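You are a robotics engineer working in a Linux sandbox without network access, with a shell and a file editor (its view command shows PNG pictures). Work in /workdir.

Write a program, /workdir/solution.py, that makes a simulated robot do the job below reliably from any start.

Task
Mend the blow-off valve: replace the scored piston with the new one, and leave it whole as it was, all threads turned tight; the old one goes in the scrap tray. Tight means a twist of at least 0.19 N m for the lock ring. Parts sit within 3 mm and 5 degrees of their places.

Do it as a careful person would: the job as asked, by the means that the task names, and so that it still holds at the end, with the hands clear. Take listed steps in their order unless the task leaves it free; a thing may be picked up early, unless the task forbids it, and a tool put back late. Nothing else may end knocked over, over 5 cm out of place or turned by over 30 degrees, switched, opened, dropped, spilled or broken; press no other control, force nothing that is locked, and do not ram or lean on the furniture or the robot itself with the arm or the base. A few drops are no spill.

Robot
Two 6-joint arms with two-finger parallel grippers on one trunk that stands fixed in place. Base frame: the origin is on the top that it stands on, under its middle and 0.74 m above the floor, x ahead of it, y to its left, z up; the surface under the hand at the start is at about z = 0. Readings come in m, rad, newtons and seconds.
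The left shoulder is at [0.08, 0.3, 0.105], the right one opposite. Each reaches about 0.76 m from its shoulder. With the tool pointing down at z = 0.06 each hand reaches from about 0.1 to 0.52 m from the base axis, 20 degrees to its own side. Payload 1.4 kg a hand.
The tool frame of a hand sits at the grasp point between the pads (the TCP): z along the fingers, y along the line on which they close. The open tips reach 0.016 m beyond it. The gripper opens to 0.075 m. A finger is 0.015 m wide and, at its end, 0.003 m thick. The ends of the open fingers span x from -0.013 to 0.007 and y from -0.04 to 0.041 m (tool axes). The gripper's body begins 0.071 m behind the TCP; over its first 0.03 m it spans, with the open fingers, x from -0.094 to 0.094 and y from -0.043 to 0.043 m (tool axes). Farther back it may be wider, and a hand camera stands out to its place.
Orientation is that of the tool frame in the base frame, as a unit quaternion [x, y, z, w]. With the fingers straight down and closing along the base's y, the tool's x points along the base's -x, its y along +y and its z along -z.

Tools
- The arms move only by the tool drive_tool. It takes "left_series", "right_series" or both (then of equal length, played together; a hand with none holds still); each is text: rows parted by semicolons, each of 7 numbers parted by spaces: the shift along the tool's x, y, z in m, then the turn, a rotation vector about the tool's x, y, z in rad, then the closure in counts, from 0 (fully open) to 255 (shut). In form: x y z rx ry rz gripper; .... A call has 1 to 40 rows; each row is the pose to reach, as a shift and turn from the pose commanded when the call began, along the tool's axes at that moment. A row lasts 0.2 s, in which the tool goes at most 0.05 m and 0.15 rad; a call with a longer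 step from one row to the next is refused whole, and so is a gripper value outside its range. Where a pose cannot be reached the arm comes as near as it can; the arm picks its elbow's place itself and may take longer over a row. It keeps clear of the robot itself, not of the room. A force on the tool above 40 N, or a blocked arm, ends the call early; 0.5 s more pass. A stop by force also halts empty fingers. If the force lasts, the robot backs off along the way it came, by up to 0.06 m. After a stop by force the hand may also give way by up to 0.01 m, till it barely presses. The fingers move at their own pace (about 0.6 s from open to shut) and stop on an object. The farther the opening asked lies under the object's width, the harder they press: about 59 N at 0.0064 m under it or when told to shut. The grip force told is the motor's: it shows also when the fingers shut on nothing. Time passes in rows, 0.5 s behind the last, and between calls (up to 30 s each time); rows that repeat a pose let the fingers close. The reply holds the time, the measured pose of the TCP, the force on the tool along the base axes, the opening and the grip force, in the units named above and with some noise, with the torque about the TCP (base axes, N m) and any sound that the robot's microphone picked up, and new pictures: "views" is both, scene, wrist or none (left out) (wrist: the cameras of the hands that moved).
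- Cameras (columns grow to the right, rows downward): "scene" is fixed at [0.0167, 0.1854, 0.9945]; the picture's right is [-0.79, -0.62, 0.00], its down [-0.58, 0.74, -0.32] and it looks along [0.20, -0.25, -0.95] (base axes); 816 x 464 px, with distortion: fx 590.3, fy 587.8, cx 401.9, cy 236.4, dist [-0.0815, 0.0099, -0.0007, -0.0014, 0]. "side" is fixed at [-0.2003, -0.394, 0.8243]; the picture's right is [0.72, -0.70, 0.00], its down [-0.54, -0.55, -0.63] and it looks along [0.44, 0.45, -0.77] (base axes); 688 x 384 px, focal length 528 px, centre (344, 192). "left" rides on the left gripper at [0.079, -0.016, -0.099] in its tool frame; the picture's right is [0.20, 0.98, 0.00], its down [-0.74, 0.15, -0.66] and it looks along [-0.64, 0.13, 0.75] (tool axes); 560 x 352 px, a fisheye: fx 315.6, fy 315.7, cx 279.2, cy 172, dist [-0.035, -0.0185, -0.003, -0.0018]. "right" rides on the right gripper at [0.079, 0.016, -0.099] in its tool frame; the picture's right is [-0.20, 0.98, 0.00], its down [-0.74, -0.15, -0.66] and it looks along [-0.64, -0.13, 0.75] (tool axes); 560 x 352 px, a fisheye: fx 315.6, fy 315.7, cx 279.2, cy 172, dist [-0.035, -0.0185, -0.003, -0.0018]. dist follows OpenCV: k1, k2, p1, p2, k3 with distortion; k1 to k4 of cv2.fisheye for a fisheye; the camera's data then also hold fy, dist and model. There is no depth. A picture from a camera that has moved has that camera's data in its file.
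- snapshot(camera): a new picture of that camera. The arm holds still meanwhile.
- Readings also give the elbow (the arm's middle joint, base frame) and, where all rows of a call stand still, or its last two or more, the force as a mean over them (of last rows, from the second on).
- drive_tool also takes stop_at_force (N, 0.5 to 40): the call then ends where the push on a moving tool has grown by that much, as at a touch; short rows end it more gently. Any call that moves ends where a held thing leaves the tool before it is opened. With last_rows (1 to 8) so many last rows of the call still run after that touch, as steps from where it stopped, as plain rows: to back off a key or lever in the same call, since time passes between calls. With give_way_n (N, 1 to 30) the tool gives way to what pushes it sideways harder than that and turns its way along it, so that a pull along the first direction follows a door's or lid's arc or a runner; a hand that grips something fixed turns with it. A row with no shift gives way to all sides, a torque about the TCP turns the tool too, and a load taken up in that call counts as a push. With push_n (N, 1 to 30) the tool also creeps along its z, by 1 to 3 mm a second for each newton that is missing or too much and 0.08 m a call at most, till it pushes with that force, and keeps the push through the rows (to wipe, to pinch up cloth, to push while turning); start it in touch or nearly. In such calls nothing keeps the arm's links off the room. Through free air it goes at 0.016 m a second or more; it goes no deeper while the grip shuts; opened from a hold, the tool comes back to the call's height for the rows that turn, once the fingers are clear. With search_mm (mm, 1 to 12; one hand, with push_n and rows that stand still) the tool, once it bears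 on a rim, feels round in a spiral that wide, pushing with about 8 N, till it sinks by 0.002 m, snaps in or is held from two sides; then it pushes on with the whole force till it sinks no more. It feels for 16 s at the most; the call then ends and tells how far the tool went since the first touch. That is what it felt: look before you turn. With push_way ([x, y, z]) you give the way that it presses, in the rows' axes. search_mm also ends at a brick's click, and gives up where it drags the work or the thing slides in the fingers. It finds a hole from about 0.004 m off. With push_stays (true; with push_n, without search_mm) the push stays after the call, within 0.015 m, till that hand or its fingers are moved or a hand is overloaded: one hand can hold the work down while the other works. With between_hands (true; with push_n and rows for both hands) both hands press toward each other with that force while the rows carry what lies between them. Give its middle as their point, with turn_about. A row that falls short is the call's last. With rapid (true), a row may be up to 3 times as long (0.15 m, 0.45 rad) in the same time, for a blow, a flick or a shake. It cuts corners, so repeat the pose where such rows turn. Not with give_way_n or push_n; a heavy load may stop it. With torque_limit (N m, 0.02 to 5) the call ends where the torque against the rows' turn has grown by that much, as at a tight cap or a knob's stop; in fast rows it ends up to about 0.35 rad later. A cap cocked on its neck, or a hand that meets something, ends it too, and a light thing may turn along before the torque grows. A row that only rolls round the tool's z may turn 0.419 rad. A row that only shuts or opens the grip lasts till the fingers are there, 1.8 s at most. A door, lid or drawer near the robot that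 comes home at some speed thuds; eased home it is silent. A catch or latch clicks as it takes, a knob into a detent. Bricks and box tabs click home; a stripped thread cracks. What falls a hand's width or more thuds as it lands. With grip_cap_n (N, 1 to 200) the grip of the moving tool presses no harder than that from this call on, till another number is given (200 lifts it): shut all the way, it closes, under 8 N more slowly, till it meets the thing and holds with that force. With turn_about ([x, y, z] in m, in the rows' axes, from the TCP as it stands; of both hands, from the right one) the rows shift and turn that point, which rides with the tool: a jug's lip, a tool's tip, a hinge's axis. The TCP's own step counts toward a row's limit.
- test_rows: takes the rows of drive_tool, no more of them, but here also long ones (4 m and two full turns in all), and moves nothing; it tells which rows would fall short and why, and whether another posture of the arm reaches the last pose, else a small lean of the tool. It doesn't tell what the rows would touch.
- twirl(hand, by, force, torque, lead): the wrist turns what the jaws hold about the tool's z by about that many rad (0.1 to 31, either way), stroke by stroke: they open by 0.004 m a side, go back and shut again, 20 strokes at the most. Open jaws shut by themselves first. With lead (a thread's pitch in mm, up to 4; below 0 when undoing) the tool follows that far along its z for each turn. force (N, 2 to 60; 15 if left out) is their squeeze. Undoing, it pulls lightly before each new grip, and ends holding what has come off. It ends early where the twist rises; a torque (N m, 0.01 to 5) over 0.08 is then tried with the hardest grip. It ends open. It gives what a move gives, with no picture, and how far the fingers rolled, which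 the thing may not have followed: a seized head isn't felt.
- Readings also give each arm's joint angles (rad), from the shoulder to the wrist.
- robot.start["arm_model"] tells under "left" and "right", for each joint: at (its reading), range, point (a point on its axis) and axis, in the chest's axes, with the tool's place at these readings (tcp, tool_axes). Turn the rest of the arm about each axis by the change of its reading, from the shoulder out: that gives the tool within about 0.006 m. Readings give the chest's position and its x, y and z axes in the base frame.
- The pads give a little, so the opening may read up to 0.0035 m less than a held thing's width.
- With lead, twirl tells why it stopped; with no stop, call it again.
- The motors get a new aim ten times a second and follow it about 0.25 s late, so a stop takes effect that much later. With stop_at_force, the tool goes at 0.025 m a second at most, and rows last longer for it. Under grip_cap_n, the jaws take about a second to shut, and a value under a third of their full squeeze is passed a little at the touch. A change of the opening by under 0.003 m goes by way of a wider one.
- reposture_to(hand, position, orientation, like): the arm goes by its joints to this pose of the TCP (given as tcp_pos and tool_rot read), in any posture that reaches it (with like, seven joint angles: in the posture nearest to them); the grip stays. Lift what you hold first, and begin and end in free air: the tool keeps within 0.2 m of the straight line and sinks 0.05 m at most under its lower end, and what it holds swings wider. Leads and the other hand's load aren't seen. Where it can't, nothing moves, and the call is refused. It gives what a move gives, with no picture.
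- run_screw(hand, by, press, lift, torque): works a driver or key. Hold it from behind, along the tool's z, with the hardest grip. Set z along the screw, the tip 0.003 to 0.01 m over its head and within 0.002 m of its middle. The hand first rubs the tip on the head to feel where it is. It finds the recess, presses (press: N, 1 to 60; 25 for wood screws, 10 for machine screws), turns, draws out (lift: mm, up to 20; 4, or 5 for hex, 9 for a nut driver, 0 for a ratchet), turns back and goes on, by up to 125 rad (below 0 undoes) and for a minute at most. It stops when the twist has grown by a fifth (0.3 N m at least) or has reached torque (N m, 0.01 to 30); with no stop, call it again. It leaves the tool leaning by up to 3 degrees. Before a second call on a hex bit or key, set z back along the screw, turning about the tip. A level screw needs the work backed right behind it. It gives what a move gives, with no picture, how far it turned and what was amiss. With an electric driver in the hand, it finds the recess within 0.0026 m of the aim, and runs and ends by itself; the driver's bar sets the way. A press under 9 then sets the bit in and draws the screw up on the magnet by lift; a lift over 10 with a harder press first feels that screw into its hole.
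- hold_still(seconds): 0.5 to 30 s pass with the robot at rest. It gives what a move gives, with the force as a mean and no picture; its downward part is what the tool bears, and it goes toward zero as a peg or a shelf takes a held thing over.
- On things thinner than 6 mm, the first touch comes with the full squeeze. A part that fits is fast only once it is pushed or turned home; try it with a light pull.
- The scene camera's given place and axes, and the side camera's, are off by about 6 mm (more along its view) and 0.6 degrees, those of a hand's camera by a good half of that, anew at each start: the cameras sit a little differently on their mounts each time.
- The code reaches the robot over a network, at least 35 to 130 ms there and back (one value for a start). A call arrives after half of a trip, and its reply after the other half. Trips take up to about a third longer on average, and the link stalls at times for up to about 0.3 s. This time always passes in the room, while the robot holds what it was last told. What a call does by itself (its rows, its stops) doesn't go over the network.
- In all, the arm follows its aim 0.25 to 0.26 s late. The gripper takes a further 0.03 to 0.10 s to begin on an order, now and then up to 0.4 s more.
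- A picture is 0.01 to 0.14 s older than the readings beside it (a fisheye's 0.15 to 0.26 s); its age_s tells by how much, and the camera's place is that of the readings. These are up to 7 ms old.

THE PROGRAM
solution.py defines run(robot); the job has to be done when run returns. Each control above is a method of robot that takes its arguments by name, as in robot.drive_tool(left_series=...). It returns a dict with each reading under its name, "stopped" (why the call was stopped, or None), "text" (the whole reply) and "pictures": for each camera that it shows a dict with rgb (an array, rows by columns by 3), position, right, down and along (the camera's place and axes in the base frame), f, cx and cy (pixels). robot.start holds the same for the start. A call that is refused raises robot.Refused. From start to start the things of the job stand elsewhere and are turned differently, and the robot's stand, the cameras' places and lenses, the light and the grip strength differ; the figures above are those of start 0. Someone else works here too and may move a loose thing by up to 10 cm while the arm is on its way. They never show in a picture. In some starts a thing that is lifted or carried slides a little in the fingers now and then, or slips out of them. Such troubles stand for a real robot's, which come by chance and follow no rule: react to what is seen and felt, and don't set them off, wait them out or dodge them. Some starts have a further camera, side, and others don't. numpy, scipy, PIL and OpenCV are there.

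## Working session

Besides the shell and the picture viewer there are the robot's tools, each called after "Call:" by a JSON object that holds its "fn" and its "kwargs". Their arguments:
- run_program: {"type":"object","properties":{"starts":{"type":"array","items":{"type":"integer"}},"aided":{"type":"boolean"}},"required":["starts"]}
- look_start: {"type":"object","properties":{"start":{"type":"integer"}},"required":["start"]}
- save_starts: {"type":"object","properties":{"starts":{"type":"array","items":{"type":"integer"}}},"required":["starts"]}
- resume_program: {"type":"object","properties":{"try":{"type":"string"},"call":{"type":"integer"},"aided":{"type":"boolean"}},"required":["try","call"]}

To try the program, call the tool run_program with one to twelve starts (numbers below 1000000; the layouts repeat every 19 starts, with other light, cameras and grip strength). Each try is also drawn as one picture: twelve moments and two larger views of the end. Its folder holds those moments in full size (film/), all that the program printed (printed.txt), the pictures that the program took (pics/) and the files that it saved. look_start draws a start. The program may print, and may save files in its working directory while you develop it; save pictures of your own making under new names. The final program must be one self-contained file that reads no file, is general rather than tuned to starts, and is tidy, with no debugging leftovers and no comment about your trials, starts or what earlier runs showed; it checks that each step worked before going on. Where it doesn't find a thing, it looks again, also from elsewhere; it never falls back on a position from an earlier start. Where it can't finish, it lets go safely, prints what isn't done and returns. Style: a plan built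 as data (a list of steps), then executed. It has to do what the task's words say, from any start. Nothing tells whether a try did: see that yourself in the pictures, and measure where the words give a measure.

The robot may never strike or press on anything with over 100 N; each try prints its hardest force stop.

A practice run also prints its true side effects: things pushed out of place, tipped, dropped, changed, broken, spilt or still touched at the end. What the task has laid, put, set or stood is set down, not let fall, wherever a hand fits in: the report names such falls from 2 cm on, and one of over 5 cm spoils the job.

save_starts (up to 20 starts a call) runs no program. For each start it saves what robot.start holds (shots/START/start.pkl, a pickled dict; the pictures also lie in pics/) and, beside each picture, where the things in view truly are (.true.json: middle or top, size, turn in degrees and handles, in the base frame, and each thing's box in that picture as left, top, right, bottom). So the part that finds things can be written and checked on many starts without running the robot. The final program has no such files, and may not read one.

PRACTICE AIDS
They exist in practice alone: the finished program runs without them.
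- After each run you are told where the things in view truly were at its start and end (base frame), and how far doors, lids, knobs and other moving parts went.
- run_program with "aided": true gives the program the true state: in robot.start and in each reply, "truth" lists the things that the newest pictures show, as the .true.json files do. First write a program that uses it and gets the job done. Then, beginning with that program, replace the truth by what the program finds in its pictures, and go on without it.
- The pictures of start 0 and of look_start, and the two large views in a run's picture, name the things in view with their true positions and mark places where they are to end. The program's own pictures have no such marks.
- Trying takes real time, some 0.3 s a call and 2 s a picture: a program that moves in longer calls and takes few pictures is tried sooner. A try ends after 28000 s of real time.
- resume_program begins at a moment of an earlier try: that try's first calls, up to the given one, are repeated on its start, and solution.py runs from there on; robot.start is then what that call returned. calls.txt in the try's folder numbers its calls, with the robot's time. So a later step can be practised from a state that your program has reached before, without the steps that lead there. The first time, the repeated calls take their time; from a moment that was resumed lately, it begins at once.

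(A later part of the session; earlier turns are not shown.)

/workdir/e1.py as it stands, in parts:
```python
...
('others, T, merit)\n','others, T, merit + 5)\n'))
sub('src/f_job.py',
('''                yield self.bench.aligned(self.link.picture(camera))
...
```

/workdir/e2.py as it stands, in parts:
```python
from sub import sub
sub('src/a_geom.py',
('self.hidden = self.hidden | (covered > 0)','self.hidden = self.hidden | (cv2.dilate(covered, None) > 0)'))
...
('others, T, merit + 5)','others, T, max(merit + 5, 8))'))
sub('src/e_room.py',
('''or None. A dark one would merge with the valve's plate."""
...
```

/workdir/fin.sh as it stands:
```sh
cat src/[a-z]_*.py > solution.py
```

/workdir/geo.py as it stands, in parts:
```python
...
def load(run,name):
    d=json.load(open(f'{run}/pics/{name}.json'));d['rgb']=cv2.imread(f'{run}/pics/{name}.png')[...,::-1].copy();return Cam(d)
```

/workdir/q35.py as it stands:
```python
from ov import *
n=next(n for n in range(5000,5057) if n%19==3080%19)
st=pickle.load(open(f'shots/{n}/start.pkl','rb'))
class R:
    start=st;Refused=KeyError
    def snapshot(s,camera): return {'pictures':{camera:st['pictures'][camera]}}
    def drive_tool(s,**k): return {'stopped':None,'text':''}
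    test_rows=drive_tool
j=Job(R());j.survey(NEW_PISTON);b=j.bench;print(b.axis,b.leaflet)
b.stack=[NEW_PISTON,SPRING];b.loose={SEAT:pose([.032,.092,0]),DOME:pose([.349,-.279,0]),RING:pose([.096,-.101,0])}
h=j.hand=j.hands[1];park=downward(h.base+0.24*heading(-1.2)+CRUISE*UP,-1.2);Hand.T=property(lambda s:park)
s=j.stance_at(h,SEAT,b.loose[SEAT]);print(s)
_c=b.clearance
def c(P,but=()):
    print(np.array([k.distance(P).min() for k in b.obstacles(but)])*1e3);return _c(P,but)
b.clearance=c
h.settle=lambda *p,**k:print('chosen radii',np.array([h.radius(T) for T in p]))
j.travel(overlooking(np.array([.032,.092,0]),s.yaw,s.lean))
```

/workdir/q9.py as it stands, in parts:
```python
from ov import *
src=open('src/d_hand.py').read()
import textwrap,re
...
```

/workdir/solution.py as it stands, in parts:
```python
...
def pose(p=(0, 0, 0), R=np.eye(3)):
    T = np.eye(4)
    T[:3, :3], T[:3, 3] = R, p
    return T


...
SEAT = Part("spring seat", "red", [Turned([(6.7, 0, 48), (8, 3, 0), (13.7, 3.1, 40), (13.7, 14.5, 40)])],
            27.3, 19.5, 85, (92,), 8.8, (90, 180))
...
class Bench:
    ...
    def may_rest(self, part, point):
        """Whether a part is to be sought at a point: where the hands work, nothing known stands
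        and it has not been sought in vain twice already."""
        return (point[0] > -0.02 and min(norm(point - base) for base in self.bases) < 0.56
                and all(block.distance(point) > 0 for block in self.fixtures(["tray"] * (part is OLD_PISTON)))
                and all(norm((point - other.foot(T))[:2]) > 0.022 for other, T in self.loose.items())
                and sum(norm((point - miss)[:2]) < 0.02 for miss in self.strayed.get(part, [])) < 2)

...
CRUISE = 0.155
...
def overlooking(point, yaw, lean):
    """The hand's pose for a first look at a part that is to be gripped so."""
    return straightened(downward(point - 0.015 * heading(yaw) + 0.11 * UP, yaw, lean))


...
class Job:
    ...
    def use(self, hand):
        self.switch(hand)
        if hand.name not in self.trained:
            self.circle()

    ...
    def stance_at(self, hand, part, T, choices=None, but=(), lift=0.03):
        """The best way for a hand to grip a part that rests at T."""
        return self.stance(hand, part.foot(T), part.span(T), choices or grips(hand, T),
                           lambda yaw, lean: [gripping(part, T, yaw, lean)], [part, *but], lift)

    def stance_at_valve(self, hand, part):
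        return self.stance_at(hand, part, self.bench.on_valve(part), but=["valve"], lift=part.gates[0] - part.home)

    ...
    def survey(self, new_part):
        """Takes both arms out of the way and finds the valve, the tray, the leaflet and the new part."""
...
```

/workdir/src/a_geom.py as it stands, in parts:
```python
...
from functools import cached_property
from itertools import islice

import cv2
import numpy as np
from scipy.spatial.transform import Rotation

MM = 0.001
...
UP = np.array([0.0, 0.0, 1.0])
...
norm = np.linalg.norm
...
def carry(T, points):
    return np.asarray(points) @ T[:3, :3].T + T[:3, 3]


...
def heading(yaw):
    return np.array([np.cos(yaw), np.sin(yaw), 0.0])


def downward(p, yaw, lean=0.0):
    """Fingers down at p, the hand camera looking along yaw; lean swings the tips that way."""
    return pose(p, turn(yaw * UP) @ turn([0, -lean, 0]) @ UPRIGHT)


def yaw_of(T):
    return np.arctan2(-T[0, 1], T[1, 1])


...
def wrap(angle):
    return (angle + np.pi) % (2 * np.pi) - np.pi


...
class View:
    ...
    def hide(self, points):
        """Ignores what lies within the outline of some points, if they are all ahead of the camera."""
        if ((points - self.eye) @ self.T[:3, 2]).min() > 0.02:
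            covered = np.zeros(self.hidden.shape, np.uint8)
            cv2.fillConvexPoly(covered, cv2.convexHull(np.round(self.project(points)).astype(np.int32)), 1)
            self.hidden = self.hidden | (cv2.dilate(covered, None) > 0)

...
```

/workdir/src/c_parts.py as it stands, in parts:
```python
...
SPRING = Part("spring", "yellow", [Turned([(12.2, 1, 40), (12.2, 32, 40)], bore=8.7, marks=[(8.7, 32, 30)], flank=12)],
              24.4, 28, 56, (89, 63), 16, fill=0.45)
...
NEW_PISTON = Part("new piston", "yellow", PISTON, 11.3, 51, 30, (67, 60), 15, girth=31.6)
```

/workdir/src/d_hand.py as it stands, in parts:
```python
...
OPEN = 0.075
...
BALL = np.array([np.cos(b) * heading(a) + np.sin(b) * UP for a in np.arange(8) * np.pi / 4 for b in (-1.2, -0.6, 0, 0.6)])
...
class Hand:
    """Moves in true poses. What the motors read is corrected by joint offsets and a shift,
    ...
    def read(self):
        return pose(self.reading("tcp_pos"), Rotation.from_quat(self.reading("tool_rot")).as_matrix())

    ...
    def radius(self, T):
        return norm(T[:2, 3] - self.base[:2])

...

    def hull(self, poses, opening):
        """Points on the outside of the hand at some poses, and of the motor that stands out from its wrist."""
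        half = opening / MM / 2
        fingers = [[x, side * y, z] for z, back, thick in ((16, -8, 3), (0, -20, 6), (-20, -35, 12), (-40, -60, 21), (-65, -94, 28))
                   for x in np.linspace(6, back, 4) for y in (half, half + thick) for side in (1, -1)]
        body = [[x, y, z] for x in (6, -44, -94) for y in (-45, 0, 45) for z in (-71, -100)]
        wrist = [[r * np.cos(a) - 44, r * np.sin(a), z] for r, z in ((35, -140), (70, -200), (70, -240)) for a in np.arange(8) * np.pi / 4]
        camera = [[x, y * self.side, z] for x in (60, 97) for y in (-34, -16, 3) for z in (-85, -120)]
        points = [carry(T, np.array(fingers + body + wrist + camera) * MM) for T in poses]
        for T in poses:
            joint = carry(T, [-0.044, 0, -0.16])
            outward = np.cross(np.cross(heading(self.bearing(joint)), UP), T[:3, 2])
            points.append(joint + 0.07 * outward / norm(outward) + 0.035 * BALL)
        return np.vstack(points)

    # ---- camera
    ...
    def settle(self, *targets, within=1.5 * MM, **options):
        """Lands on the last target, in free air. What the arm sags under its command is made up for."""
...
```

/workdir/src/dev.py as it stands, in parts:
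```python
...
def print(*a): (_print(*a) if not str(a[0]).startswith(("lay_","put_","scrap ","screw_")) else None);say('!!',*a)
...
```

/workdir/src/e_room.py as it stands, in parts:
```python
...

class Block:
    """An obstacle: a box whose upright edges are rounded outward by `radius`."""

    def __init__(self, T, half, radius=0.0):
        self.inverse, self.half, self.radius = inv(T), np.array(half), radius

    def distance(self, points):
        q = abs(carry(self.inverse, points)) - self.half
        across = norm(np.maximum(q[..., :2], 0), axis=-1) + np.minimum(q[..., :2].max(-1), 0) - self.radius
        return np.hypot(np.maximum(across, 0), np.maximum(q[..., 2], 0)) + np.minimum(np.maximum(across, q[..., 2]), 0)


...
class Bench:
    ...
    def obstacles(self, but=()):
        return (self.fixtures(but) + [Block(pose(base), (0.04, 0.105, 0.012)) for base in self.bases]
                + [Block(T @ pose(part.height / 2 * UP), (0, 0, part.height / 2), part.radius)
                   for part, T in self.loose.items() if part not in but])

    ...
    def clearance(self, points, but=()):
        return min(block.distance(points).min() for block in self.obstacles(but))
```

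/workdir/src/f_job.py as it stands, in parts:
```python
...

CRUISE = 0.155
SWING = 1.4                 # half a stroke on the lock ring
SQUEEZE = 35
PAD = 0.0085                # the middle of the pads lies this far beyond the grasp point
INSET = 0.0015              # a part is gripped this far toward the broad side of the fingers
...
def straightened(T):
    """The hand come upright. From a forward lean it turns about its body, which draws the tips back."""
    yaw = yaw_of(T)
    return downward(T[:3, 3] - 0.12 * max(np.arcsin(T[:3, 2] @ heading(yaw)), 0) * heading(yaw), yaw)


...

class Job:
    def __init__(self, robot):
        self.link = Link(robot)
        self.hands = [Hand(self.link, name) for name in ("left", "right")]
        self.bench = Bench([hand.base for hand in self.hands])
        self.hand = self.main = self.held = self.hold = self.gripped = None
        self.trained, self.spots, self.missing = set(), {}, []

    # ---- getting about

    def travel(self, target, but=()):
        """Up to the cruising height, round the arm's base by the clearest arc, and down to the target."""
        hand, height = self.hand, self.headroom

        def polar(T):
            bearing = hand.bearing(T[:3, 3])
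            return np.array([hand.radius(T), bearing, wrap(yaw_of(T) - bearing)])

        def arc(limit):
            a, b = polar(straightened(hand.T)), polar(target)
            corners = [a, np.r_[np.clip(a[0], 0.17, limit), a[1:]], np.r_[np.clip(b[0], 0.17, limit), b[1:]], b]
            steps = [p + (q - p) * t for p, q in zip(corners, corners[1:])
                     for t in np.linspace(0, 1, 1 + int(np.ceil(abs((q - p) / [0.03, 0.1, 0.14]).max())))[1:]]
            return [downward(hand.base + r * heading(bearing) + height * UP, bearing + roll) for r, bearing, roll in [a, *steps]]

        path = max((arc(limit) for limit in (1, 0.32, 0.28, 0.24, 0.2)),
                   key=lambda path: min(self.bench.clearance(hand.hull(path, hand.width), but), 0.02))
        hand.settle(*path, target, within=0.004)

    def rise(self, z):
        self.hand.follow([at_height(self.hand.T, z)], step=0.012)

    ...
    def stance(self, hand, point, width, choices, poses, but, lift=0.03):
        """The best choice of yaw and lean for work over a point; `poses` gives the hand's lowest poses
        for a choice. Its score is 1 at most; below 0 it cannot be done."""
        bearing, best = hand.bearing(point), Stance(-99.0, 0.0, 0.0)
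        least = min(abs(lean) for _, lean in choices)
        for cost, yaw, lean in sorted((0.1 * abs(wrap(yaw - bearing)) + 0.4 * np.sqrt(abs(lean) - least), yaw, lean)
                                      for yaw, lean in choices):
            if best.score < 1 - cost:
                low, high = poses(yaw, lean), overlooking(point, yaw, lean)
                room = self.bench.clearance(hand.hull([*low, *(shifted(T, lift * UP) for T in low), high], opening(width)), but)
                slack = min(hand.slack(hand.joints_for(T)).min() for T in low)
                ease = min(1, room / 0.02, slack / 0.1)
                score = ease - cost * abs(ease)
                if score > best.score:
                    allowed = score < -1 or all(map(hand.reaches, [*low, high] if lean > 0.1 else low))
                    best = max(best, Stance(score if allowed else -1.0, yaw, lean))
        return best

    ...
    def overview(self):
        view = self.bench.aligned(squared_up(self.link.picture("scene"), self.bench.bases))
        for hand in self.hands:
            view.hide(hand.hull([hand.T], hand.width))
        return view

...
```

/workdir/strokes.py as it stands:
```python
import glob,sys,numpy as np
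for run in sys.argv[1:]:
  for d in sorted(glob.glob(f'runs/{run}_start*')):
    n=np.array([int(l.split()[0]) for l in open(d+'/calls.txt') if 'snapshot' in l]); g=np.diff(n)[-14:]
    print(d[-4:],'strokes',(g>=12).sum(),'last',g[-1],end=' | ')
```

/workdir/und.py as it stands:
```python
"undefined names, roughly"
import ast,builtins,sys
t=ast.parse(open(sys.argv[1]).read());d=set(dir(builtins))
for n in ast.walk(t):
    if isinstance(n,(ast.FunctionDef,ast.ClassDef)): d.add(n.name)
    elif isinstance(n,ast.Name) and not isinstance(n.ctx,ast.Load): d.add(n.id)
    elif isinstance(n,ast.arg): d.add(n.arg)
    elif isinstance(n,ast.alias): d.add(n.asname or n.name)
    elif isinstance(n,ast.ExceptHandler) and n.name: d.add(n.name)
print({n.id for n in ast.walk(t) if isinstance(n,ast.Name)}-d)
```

```bash
cd /workdir; python3 - <<'EOF'
import re
def sub(f,a,b):
    s=open(f).read();assert s.count(a)==1,(f,a,s.count(a));open(f,'w').write(s.replace(a,b))
sub('src/a_geom.py','from itertools import islice\n','from itertools import islice, product\n')
sub('src/a_geom.py','from scipy.spatial.transform import Rotation\n','from scipy.sparse import coo_matrix\nfrom scipy.sparse.csgraph import dijkstra\nfrom scipy.spatial import KDTree\nfrom scipy.spatial.transform import Rotation\n')
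sub('src/d_hand.py','''        points = [carry(T, np.array(fingers + body + wrist + camera) * MM) for T in poses]
        for T in poses:
            joint = carry(T, [-0.044, 0, -0.16])
            outward = np.cross(np.cross(heading(self.bearing(joint)), UP), T[:3, 2])
            points.append(joint + 0.07 * outward / norm(outward) + 0.035 * BALL)
        return np.vstack(points)
''','''        shell, points = np.array(fingers + body + wrist + camera) * MM, []
        for T in poses:
            joint = carry(T, [-0.044, 0, -0.16])
            outward = np.cross(np.cross(heading(self.bearing(joint)), UP), T[:3, 2])
            points.append(np.vstack([carry(T, shell), joint + 0.07 * outward / norm(outward) + 0.035 * BALL]))
        return np.array(points)
''')
sub('src/d_hand.py','"""Points on the outside of the hand at some poses, and of the motor that stands out from its wrist."""','"""For each pose, points on the outside of the hand and of the motor that stands out from its wrist."""')
sub('src/d_hand.py','''    def hull(self, poses, opening):''','''    def polar(self, T):
        """A pose as a place round the arm's base: radius, bearing and the hand's roll against that bearing."""
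        bearing = self.bearing(T[:3, 3])
        return np.array([self.radius(T), bearing, wrap(yaw_of(T) - bearing)])

    def upright_at(self, places, height):
        return [downward(self.base + radius * heading(bearing) + height * UP, bearing + roll) for radius, bearing, roll in places]

    def hull(self, poses, opening):''')
sub('src/f_job.py','view.hide(hand.hull([hand.T], hand.width))','view.hide(hand.hull([hand.T], hand.width)[0])')
s=open('src/f_job.py').read()
i=s.index('    def travel(self');k=s.index('    def rise(self')
s=s[:i]+'''    def travel(self, target, but=()):
        """Up to the cruising height, round the arm's base by the clearest way, and down to the target."""
        hand, height = self.hand, self.headroom
        a, b = hand.polar(straightened(hand.T)), hand.polar(target)

        def crowding(places):
            return self.bench.crowding(hand.hull(hand.upright_at(places, height), hand.width), but)

        def risk(way):
            return crowding(way).max(0).sum()

        way = min((arc(a, b, limit) for limit in (1, 0.32, 0.28, 0.24, 0.2)), key=risk)
        if risk(way) > risk([a, b]) + 0.1:
            way = min(way, detour(a, b, crowding), key=risk)
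        hand.settle(*hand.upright_at(way, height), target, within=0.004)

'''+s[k:]
s=s.replace('''class Job:
''','''def arc(a, b, limit):
    """The way between two places round an arm's base that swings round within a radius."""
    corners = [a, np.r_[np.clip(a[0], CLOSE_IN, limit), a[1:]], np.r_[np.clip(b[0], CLOSE_IN, limit), b[1:]], b]
    return [a] + [p + (q - p) * t for p, q in zip(corners, corners[1:])
                  for t in np.linspace(0, 1, 1 + int(np.ceil(abs((q - p) / STRIDE).max())))[1:]]


def detour(a, b, crowding):
    """The shortest way between two such places through a lattice, where a crowded stretch counts as a long one."""
    low, high = np.min([a, b, [CLOSE_IN, a[1], -1]], 0), np.max([a, b, [0.35, a[1], 1]], 0)
    places = np.array([a, b, *product(*map(np.arange, low, high + 1e-3, STRIDE))])
    toll = 1 + 100 * np.concatenate([crowding(some).sum(1) for some in np.array_split(places, 20)]) + 3 * (places[:, 0] < CLOSE_IN)
    i, j = KDTree(places / STRIDE).query_pairs(1.8, output_type="ndarray").T
    lengths = (0.01 + norm((places[i] - places[j]) / STRIDE, axis=1)) * (toll[i] + toll[j])
    _, onward = dijkstra(coo_matrix((lengths, (i, j)), [len(places)] * 2), directed=False, indices=1, return_predecessors=True)
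    way = [0]
    while way[-1] != 1:
        way.append(onward[way[-1]])
    return places[way]


class Job:
''',1)
s=s.replace('''CRUISE = 0.155
''','''CRUISE = 0.155
CLOSE_IN = 0.17             # the hand swings round its arm's base no nearer than this
STRIDE = np.array([0.03, 0.1, 0.14])            # a step of a way, in radius, bearing and roll
''',1)
open('src/f_job.py','w').write(s)
sub('src/e_room.py','''        return min(block.distance(points).min() for block in self.obstacles(but))
''','''        return min(block.distance(points).min() for block in self.obstacles(but))

    def crowding(self, hulls, but=()):
        """How near each hull comes to each obstacle: 0 where there is room enough, 1 at a touch, more beyond."""
        room = np.array([block.distance(hulls).min(1) for block in self.obstacles(but)]).T
        return np.maximum(1 - room / ROOM, 0) ** 2
''')
sub('src/e_room.py','class Block:','ROOM = 0.02                 # what the hand should have to spare on all sides\n\n\nclass Block:')
sub('src/f_job.py','ease = min(1, room / 0.02, slack / 0.1)','ease = min(1, room / ROOM, slack / 0.1)')
EOF
cat > q39.py <<'EOF'
from ov import *
import time
st=pickle.load(open('shots/5000/start.pkl','rb'))
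class R: start=st;Refused=KeyError
j=Job(R());b=j.bench;H={h.name:h for h in j.hands};b.stack=[NEW_PISTON,SPRING]
part=int(sys.argv[1]);cur=[None];Hand.T=property(lambda s:cur[0]);got=[0];used=[0]
Hand.settle=lambda s,*p,**k:got.__setitem__(0,p[:-1])
_d=detour
def detour(*a): used[0]+=1;return _d(*a)
N=0;tm=0
for n,b.valve,b.tray,b.leaflet,cases in pickle.load(open(f'q36_{part}.pkl','rb')):
    for name,kind,p,score,A,B,but in cases:
        h=j.hand=H[name];cur[0]=A;u=used[0];t=time.time();j.travel(B,but);t=time.time()-t;N+=1;tm=max(tm,t)
        P=h.hull(got[0],OPEN);c=np.array([k.distance(P).min(1) for k in b.obstacles(but)])*1e3
        e=c[:,[0,-1]].min()
        if c.min()<min(e,12)-2: print(n,name,kind,p[:2],'%.2f'%score,h.polar(A),h.polar(B),'ends %.0f'%e,c.min(1).argmin(),'%.0f'%c.min(),'leaf %.0f'%c[8].min(),len(P),used[0]>u,'%.1fs'%t,flush=True)
print(N,used,tm)
EOF
export OMP_NUM_THREADS=1; (timeout 560 python3 q39.py 0 >q39_0.txt 2>&1 &); time timeout 560 python3 q39.py 1; sleep 20; cat q39_0.txt
```

```text
646 [0] 1.2770273685455322
5000 right park [-0.01 -0.16] 0.91 [ 0.24 -1.2   0.  ] [0.15 1.99 0.98] ends 53 1 -15 leaf 186 33 False 0.8s
5006 right park [0.02 0.1 ] 0.57 [ 0.24 -1.2  -0.  ] [ 0.39  1.69 -0.93] ends 13 1 -10 leaf 26 30 False 0.8s
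5006 right valve [0.02 0.1 ] 0.57 [ 0.39  1.69 -0.93] [0.34 0.73 0.  ] ends 13 1 -11 leaf 240 12 False 0.3s
5012 right park [0.04 0.08] 0.21 [ 0.24 -1.2   0.  ] [ 0.38  1.67 -1.24] ends 5 1 -17 leaf 38 30 False 0.9s
5016 right park [-0.02 -0.11] 0.82 [ 0.24 -1.2  -0.  ] [0.21 1.89 1.87] ends 18 1 -3 leaf 156 32 False 1.1s
5016 right valve [-0.02 -0.11] 0.82 [0.21 1.89 1.87] [ 0.32  1.06 -0.  ] ends 18 1 -3 leaf 128 21 False 0.3s
5018 right park [-0.   -0.18] 0.90 [ 0.24 -1.2  -0.  ] [0.12 1.96 0.99] ends 42 1 9 leaf 91 32 False 1.0s
5018 right valve [-0.   -0.18] 0.90 [0.12 1.96 0.99] [0.32 1.06 0.  ] ends 42 1 8 leaf 127 15 False 0.3s
677 [0] 1.6478281021118164
real	0m38.887s
user	0m38.601s
sys	0m0.068s
```

```bash
cd /workdir; sed -i 's/^def detour(\*a): used\[0\]+=1;return _d(\*a)/import ov\ndef dd(*a): used[0]+=1;return _d(*a)\nov.detour=dd/' q39.py; export OMP_NUM_THREADS=1; (timeout 560 python3 q39.py 0 >q39_0.txt 2>&1 &); timeout 560 python3 q39.py 1; sleep 6; tail -1 q39_0.txt
sed -i 's/^b.clearance=c$//; s/^h.settle=.*/def st_(*p,**k):\n    print(np.array([h.polar(T) for T in p]).T);c(h.hull(p,OPEN))\nh.settle=st_/' q35.py; python3 q35.py; sh fin.sh; python3 und.py solution.py; python3 -m pyflakes solution.py 2>&1 | head
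```

```text
646 [35] 1.2980592250823975
677 [29] 1.5204577445983887
[ 0.22 -0.02  0.  ] [array([ 0.33, -0.19], dtype=float32), array([0.32, 0.23], dtype=float32)]
Stance(score=np.float64(0.40641613596643067), yaw=np.float64(0.4420856671012676), lean=0)
[[ 0.24  0.26  0.26  0.26  0.26  0.26  0.26  0.26  0.26  0.26  0.26  0.26  0.26  0.26  0.26  0.26  0.26  0.26  0.29  0.32  0.35  0.38  0.38  0.38  0.38  0.38  0.38  0.38  0.38  0.39  0.39]
 [-1.2  -1.1  -1.   -0.9  -0.8  -0.7  -0.6  -0.5  -0.4  -0.3  -0.2  -0.1   0.    0.1   0.2   0.3   0.4   0.5   0.6   0.7   0.8   0.9   1.    1.1   1.2   1.3   1.4   1.5   1.6   1.68  1.68]
 [ 0.   -0.12 -0.26 -0.4  -0.54 -0.54 -0.54 -0.54 -0.54 -0.54 -0.54 -0.54 -0.54 -0.54 -0.54 -0.54 -0.68 -0.68 -0.82 -0.96 -1.1  -1.24 -1.24 -1.24 -1.24 -1.24 -1.24 -1.24 -1.24 -1.24 -1.24]]
[ 14.01   7.45  75.2  133.08 122.98  51.    88.98 111.59  20.48 107.98 179.65  83.17  76.   152.5 ]
set()
python3.13: No module named pyflakes
```

```bash
cd /workdir; cp -r src src_v11; cp solution.py final_v5.py
```

```text
(no output)
```

Call:
{"fn": "run_program", "kwargs": {"starts": [3080,3084,3085,3086,3087,3088,3089,3090]}}

```text
start 3080: the program ran to its end; ended at 741 s after 430 calls; force stops 0; side effects: none; picture: runs/045_start3080/film.png
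truly, at the start (base frame, m): new piston middle [0.199, 0.097, 0.027], turned -77.0 degrees; valve dome middle [0.215, -0.02, 0.088], turned -90.0 degrees; lock ring middle [0.215, -0.02, 0.062], turned -90.0 degrees; scrap top [0.2, -0.21, 0.004], turned -90.0 degrees; scrap tray middle [0.2, -0.21, 0.015], turned -90.0 degrees; leaflet middle [0.412, 0.019, 0.133], turned -89.0 degrees; aerosol can middle [0.63, -0.58, 0.098], turned -76.0 degrees
truly, at the end (base frame, m): new piston middle [0.215, -0.02, 0.057], turned -86.0 degrees; valve dome middle [0.215, -0.02, 0.088], turned -88.0 degrees; lock ring middle [0.215, -0.02, 0.062], turned -129.0 degrees; scored piston middle [0.202, -0.208, 0.031], turned -118.0 degrees; scrap top [0.2, -0.21, 0.004], turned -90.0 degrees; scrap tray middle [0.2, -0.21, 0.015], turned -90.0 degrees
The lock ring is home, at a twist of 0.87 N m as read.
The valve is whole again with the new piston; the scored one is in the scrap tray.

start 3084: the program ran to its end; ended at 743 s after 440 calls; force stops 0; side effects: none; picture: runs/045_start3084/film.png
truly, at the start (base frame, m): new piston middle [0.149, 0.136, 0.027], turned -44.0 degrees; valve dome middle [0.215, 0.03, 0.088], turned -90.0 degrees; lock ring middle [0.215, 0.03, 0.062], turned -90.0 degrees; scrap top [0.2, -0.16, 0.004], turned -90.0 degrees; scrap tray middle [0.2, -0.16, 0.015], turned -90.0 degrees; leaflet middle [0.494, 0.047, 0.133], turned -91.0 degrees; aerosol can middle [0.63, -0.53, 0.098], turned -76.0 degrees; sealed tub middle [0.63, 0.58, 0.025], turned -104.0 degrees
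truly, at the end (base frame, m): new piston middle [0.215, 0.03, 0.057], turned -43.0 degrees; valve dome middle [0.215, 0.031, 0.088], turned -91.0 degrees; lock ring middle [0.215, 0.03, 0.062], turned -137.0 degrees; scored piston middle [0.202, -0.156, 0.031], turned 0.0 degrees; scrap top [0.2, -0.16, 0.004], turned -90.0 degrees; scrap tray middle [0.2, -0.16, 0.015], turned -90.0 degrees
put_on (spring): the spring is not where it should be
The lock ring is home, at a twist of 0.66 N m as read.
The valve is whole again with the new piston; the scored one is in the scrap tray.

start 3085: the program ran to its end; ended at 656 s after 416 calls; force stops 0; side effects: none; picture: runs/045_start3085/film.png
truly, at the start (base frame, m): new piston middle [0.408, 0.214, 0.027], turned -144.0 degrees; valve dome middle [0.315, 0.13, 0.088], turned -90.0 degrees; lock ring middle [0.315, 0.13, 0.062], turned -90.0 degrees; scrap top [0.3, -0.06, 0.004], turned -90.0 degrees; leaflet middle [0.585, 0.181, 0.133], turned -94.0 degrees; scrap tray middle [0.3, -0.06, 0.015], turned -90.0 degrees; aerosol can middle [0.73, -0.43, 0.098], turned -76.0 degrees
truly, at the end (base frame, m): new piston middle [0.315, 0.13, 0.057], turned -164.0 degrees; valve dome middle [0.314, 0.13, 0.088], turned -90.0 degrees; lock ring middle [0.315, 0.13, 0.062], turned -131.0 degrees; scored piston middle [0.3, -0.055, 0.031], turned -61.0 degrees; scrap top [0.3, -0.06, 0.004], turned -90.0 degrees
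The lock ring is home, at a twist of 0.79 N m as read.
The valve is whole again with the new piston; the scored one is in the scrap tray.

start 3086: the program ran to its end; ended at 703 s after 444 calls; force stops 0; side effects: none; picture: runs/045_start3086/film.png
truly, at the start (base frame, m): new piston middle [0.363, 0.029, 0.027], turned -30.0 degrees; valve dome middle [0.265, 0.08, 0.088], turned -90.0 degrees; lock ring middle [0.265, 0.08, 0.062], turned -90.0 degrees; scrap top [0.25, -0.11, 0.004], turned -90.0 degrees; leaflet middle [0.532, 0.154, 0.133], turned -83.0 degrees; scrap tray middle [0.25, -0.11, 0.015], turned -90.0 degrees; aerosol can middle [0.68, -0.48, 0.098], turned -76.0 degrees; sealed tub middle [0.68, 0.63, 0.025], turned -104.0 degrees
truly, at the end (base frame, m): new piston middle [0.265, 0.08, 0.057], turned -36.0 degrees; valve dome middle [0.265, 0.081, 0.088], turned -85.0 degrees; lock ring middle [0.265, 0.08, 0.062], turned -171.0 degrees; scored piston middle [0.251, -0.109, 0.031], turned -177.0 degrees; scrap top [0.25, -0.11, 0.004], turned -90.0 degrees
screw_on (lock ring): the lock ring is not where it should be
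The lock ring is home, at a twist of 0.86 N m as read.
The valve is whole again with the new piston; the scored one is in the scrap tray.

start 3087: the program ran to its end; ended at 797 s after 461 calls; force stops 0; side effects: none; picture: runs/045_start3087/film.png
truly, at the start (base frame, m): new piston middle [0.328, 0.117, 0.027], turned -143.0 degrees; valve dome middle [0.315, -0.07, 0.088], turned -90.0 degrees; lock ring middle [0.315, -0.07, 0.062], turned -90.0 degrees; scrap top [0.3, -0.26, 0.004], turned -90.0 degrees; scrap tray middle [0.3, -0.26, 0.015], turned -90.0 degrees; leaflet middle [0.541, -0.071, 0.133], turned -86.0 degrees; sealed tub middle [0.73, 0.48, 0.025], turned -104.0 degrees
truly, at the end (base frame, m): new piston middle [0.315, -0.07, 0.057], turned 92.0 degrees; piston spring middle [0.315, -0.07, 0.072], turned -130.0 degrees; spring seat middle [0.315, -0.071, 0.093], turned 12.0 degrees; valve dome middle [0.315, -0.07, 0.088], turned -90.0 degrees; lock ring middle [0.315, -0.07, 0.062], turned -135.0 degrees; scored piston middle [0.301, -0.259, 0.031], turned -122.0 degrees; scrap top [0.3, -0.26, 0.004], turned -90.0 degrees; scrap tray middle [0.3, -0.26, 0.015], turned -90.0 degrees
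put_on (spring): the spring is not where it should be
The lock ring is home, at a twist of 0.61 N m as read.
The valve is whole again with the new piston; the scored one is in the scrap tray.

start 3088: the program ran to its end; ended at 770 s after 523 calls; force stops 0; side effects: none; picture: runs/045_start3088/film.png
truly, at the start (base frame, m): new piston middle [0.14, 0.243, 0.027], turned 153.0 degrees; valve dome middle [0.315, 0.08, 0.088], turned -90.0 degrees; lock ring middle [0.315, 0.08, 0.062], turned -90.0 degrees; scrap top [0.3, -0.11, 0.004], turned -90.0 degrees; scrap tray middle [0.3, -0.11, 0.015], turned -90.0 degrees; leaflet middle [0.544, 0.092, 0.133], turned -95.0 degrees; aerosol can middle [0.73, -0.48, 0.098], turned -76.0 degrees
truly, at the end (base frame, m): new piston middle [0.315, 0.08, 0.057], turned 124.0 degrees; valve dome middle [0.315, 0.081, 0.088], turned -89.0 degrees; lock ring middle [0.315, 0.08, 0.062], turned -133.0 degrees; scored piston middle [0.301, -0.109, 0.031], turned -6.0 degrees; scrap top [0.3, -0.11, 0.004], turned -90.0 degrees
put_on (new piston): stopped in row 9 (right hand): the held thing left the tool; the commanded pose is now the measured one
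The lock ring is home, at a twist of 0.62 N m as read.
The valve is whole again with the new piston; the scored one is in the scrap tray.

start 3089: the program ran to its end; ended at 679 s after 425 calls; force stops 0; side effects: none; picture: runs/045_start3089/film.png
truly, at the start (base frame, m): new piston middle [0.12, 0.151, 0.027], turned -87.0 degrees; valve dome middle [0.315, 0.08, 0.088], turned -90.0 degrees; lock ring middle [0.315, 0.08, 0.062], turned -90.0 degrees; scrap top [0.3, -0.11, 0.004], turned -90.0 degrees; leaflet middle [0.556, 0.156, 0.133], turned -94.0 degrees; scrap tray middle [0.3, -0.11, 0.015], turned -90.0 degrees; aerosol can middle [0.73, -0.48, 0.098], turned -76.0 degrees
truly, at the end (base frame, m): new piston middle [0.315, 0.08, 0.057], turned -77.0 degrees; valve dome middle [0.315, 0.08, 0.088], turned -90.0 degrees; lock ring middle [0.315, 0.08, 0.062], turned -135.0 degrees; scored piston middle [0.302, -0.108, 0.031], turned 148.0 degrees; scrap top [0.3, -0.11, 0.004], turned -90.0 degrees
The lock ring is home, at a twist of 0.60 N m as read.
The valve is whole again with the new piston; the scored one is in the scrap tray.

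start 3090: the program ran to its end; ended at 779 s after 476 calls; force stops 0; side effects: none; picture: runs/045_start3090/film.png
truly, at the start (base frame, m): new piston middle [0.401, 0.213, 0.027], turned 136.0 degrees; valve dome middle [0.315, 0.03, 0.088], turned -90.0 degrees; lock ring middle [0.315, 0.03, 0.062], turned -90.0 degrees; scrap top [0.3, -0.16, 0.004], turned -90.0 degrees; scrap tray middle [0.3, -0.16, 0.015], turned -90.0 degrees; leaflet middle [0.573, 0.096, 0.133], turned -85.0 degrees; aerosol can middle [0.73, -0.53, 0.098], turned -76.0 degrees; sealed tub middle [0.73, 0.58, 0.025], turned -104.0 degrees
truly, at the end (base frame, m): new piston middle [0.315, 0.03, 0.057], turned 103.0 degrees; valve dome middle [0.315, 0.03, 0.088], turned -107.0 degrees; lock ring middle [0.315, 0.03, 0.062], turned -130.0 degrees; scored piston middle [0.301, -0.158, 0.031], turned -43.0 degrees; scrap top [0.3, -0.16, 0.004], turned -90.0 degrees; scrap tray middle [0.3, -0.16, 0.015], turned -90.0 degrees
put_on (spring): the spring is not where it should be
The lock ring is home, at a twist of 0.88 N m as read.
The valve is whole again with the new piston; the scored one is in the scrap tray.
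```

View /workdir/runs/045_start3080/film.png

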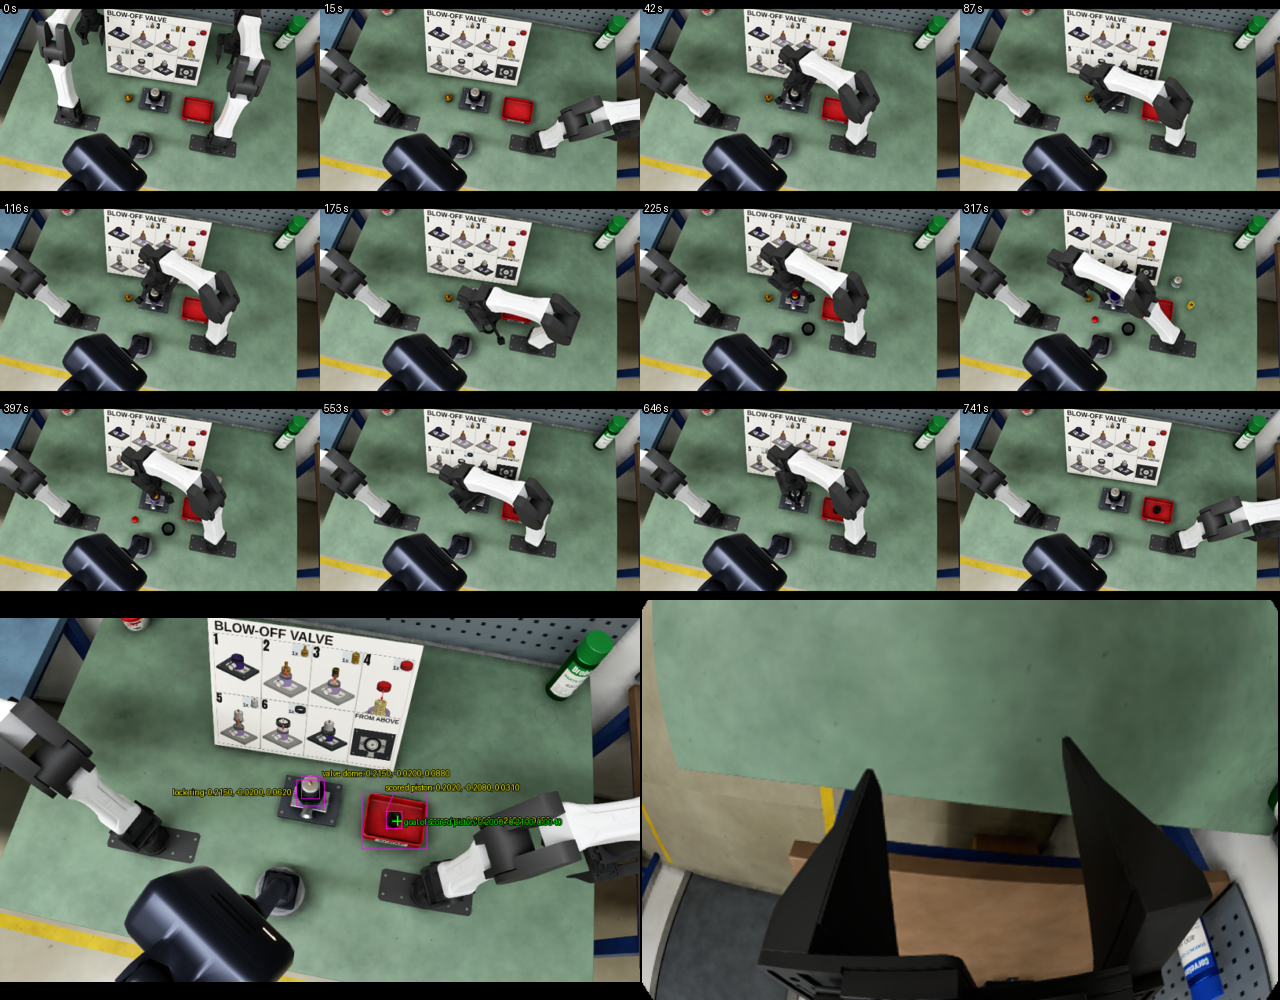

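```bash
cd /workdir; ls runs/045_start3080 runs/045_start3080/film; ls runs/045_start3080/pics | head -5; ls runs/045_start3080/pics | grep scene; cat inner.py; python3 strokes.py 045
```

```text
runs/045_start3080:
calls.txt
film
film.png
pics
printed.txt
solution.py

runs/045_start3080/film:
00_0s.png
01_15s.png
02_42s.png
03_87s.png
04_116s.png
05_175s.png
06_225s.png
07_317s.png
08_397s.png
09_553s.png
10_646s.png
11_741s.png
000_left.json
000_left.png
000_right.json
000_right.png
000_scene.json
000_scene.json
000_scene.png
007_scene.json
007_scene.png
008_scene.json
008_scene.png
009_scene.json
009_scene.png
010_scene.json
010_scene.png
"""For each run: the last wrist picture in which the yellow spring shows near the purple body, cropped."""
import sys,glob,os,cv2,numpy as np
out=[]
for d in sorted(glob.glob(f'runs/{sys.argv[1]}_start*')):
    best=None
    for f in sorted(glob.glob(d+'/pics/*.png'))[::-1]:
        if 'left' not in f and 'right' not in f: continue
        im=cv2.imread(f)[::-1,::-1].copy(); h=cv2.cvtColor(im,cv2.COLOR_BGR2HSV).astype(int)
        H,S,V=h[...,0],h[...,1],h[...,2]
        roi=np.zeros(H.shape,bool); roi[170:,235:325]=1
        ye=((H>18)&(H<34)&(S>150)&(V>70)&roi).sum(); pu=((H>115)&(H<140)&(S>110)&(V>25)&roi).sum(); re=(((H<8)|(H>172))&(S>170)&(V>50)&roi).sum()
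        if ye>150 and pu>250 and re>250: best=(f,im); break
    if best is None: print(d,'none'); continue
    c=cv2.resize(best[1][130:352,170:390],None,fx=1.3,fy=1.3,interpolation=cv2.INTER_CUBIC)
    cv2.putText(c,d[-5:].strip('t')+' '+os.path.basename(best[0])[:3],(3,18),0,0.6,(0,255,255),2); out.append(c)
while len(out)%6: out.append(out[0]*0)
cv2.imwrite('v/m.png',np.vstack([np.hstack(out[i:i+6]) for i in range(0,len(out),6)]))
3080 strokes 7 last 15 | 3084 strokes 7 last 15 | 3085 strokes 7 last 16 | 3086 strokes 7 last 16 | 3087 strokes 7 last 17 | 3088 strokes 7 last 13 | 3089 strokes 7 last 16 | 3090 strokes 7 last 17 | 
```

```bash
cd /workdir; cat > exp19.py <<'EOF'

_detour, _used = detour, []
def detour(*a):
    _used.append(1); return _detour(*a)
def run(robot):
    j = Job(robot); j.survey(NEW_PISTON); b = j.bench
    rng = np.random.default_rng(1); first = [np.array([.032, .092, 0])]
    for h in j.hands[::-1]:
        j.use(h); done = 0
        park = downward(h.base + 0.24 * heading(1.2 * h.side) + CRUISE * UP, 1.2 * h.side)
        sv = j.stance_at_valve(h, SEAT)
        for k in range(60):
            p = first.pop() if first else np.array([rng.uniform(-.02, .17), rng.uniform(-.25, .25), 0])
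            if norm(p - h.base) > .5 or not b.may_rest(SEAT, p): continue
            s = j.stance_at(h, SEAT, pose(p))
            if s.score < .1: continue
            o = overlooking(p, s.yaw, s.lean)
            cr = lambda pl: b.crowding(h.hull(h.upright_at(pl, j.headroom), OPEN)).max(0).sum()
            A, B = h.polar(park), h.polar(o)
            if min(cr(arc(A, B, l)) for l in (1, .32, .28, .24, .2)) < cr([A, B]) + .3: continue
            legs = [('park', park), ('spot', o)] + [('valve', downward(b.axis + .15 * UP, sv.yaw)), ('spot', o)] * int(sv.score > .1) + [('park', park)]
            out = []
            for name, T in legs:
                n = len(_used)
                try: j.travel(T); out.append(name + '*' * (len(_used) > n))
                except Mishap as m: out.append(name + ' MISHAP ' + str(m)[:90])
            print(h.name, p[:2].round(2), round(s.score, 2), *out)
            done += 1
            if done == 3: break
    j.park()
EOF
cat final_v5.py exp19.py > solution.py; python3 -c "print([(n,n%19) for n in (3080,5016,5018,5012,5015,5011,5017,5010)])"
cat > leaf2.py <<'EOF'
"""First and last scene frame of each try, and their difference; arms are parked in the last, so only the leaflet area matters."""
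import glob,sys,cv2,numpy as np
rows=[]
for run in sys.argv[1:]:
  for d in sorted(glob.glob(f'runs/{run}_start*')):
    im=cv2.imread(d+'/film.png');t=lambda i:im[i//4*200+9:i//4*200+191,i%4*320:(i%4+1)*320]
    a,b=(cv2.cvtColor(t(i),cv2.COLOR_BGR2GRAY) for i in (0,11))
    c=np.dstack([b,b,a]);c=cv2.resize(c,(256,146),interpolation=cv2.INTER_AREA);cv2.putText(c,d.split('start')[1],(0,142),0,0.5,(0,255,255),2);rows.append(c)
while len(rows)%6: rows.append(rows[0]*0)
cv2.imwrite('v/l.png',np.vstack([np.hstack(rows[i:i+6]) for i in range(0,len(rows),6)]))
EOF
python3 leaf2.py 045; python3 inner.py 045
```

```text
[(3080, 2), (5016, 0), (5018, 2), (5012, 15), (5015, 18), (5011, 14), (5017, 1), (5010, 13)]
```

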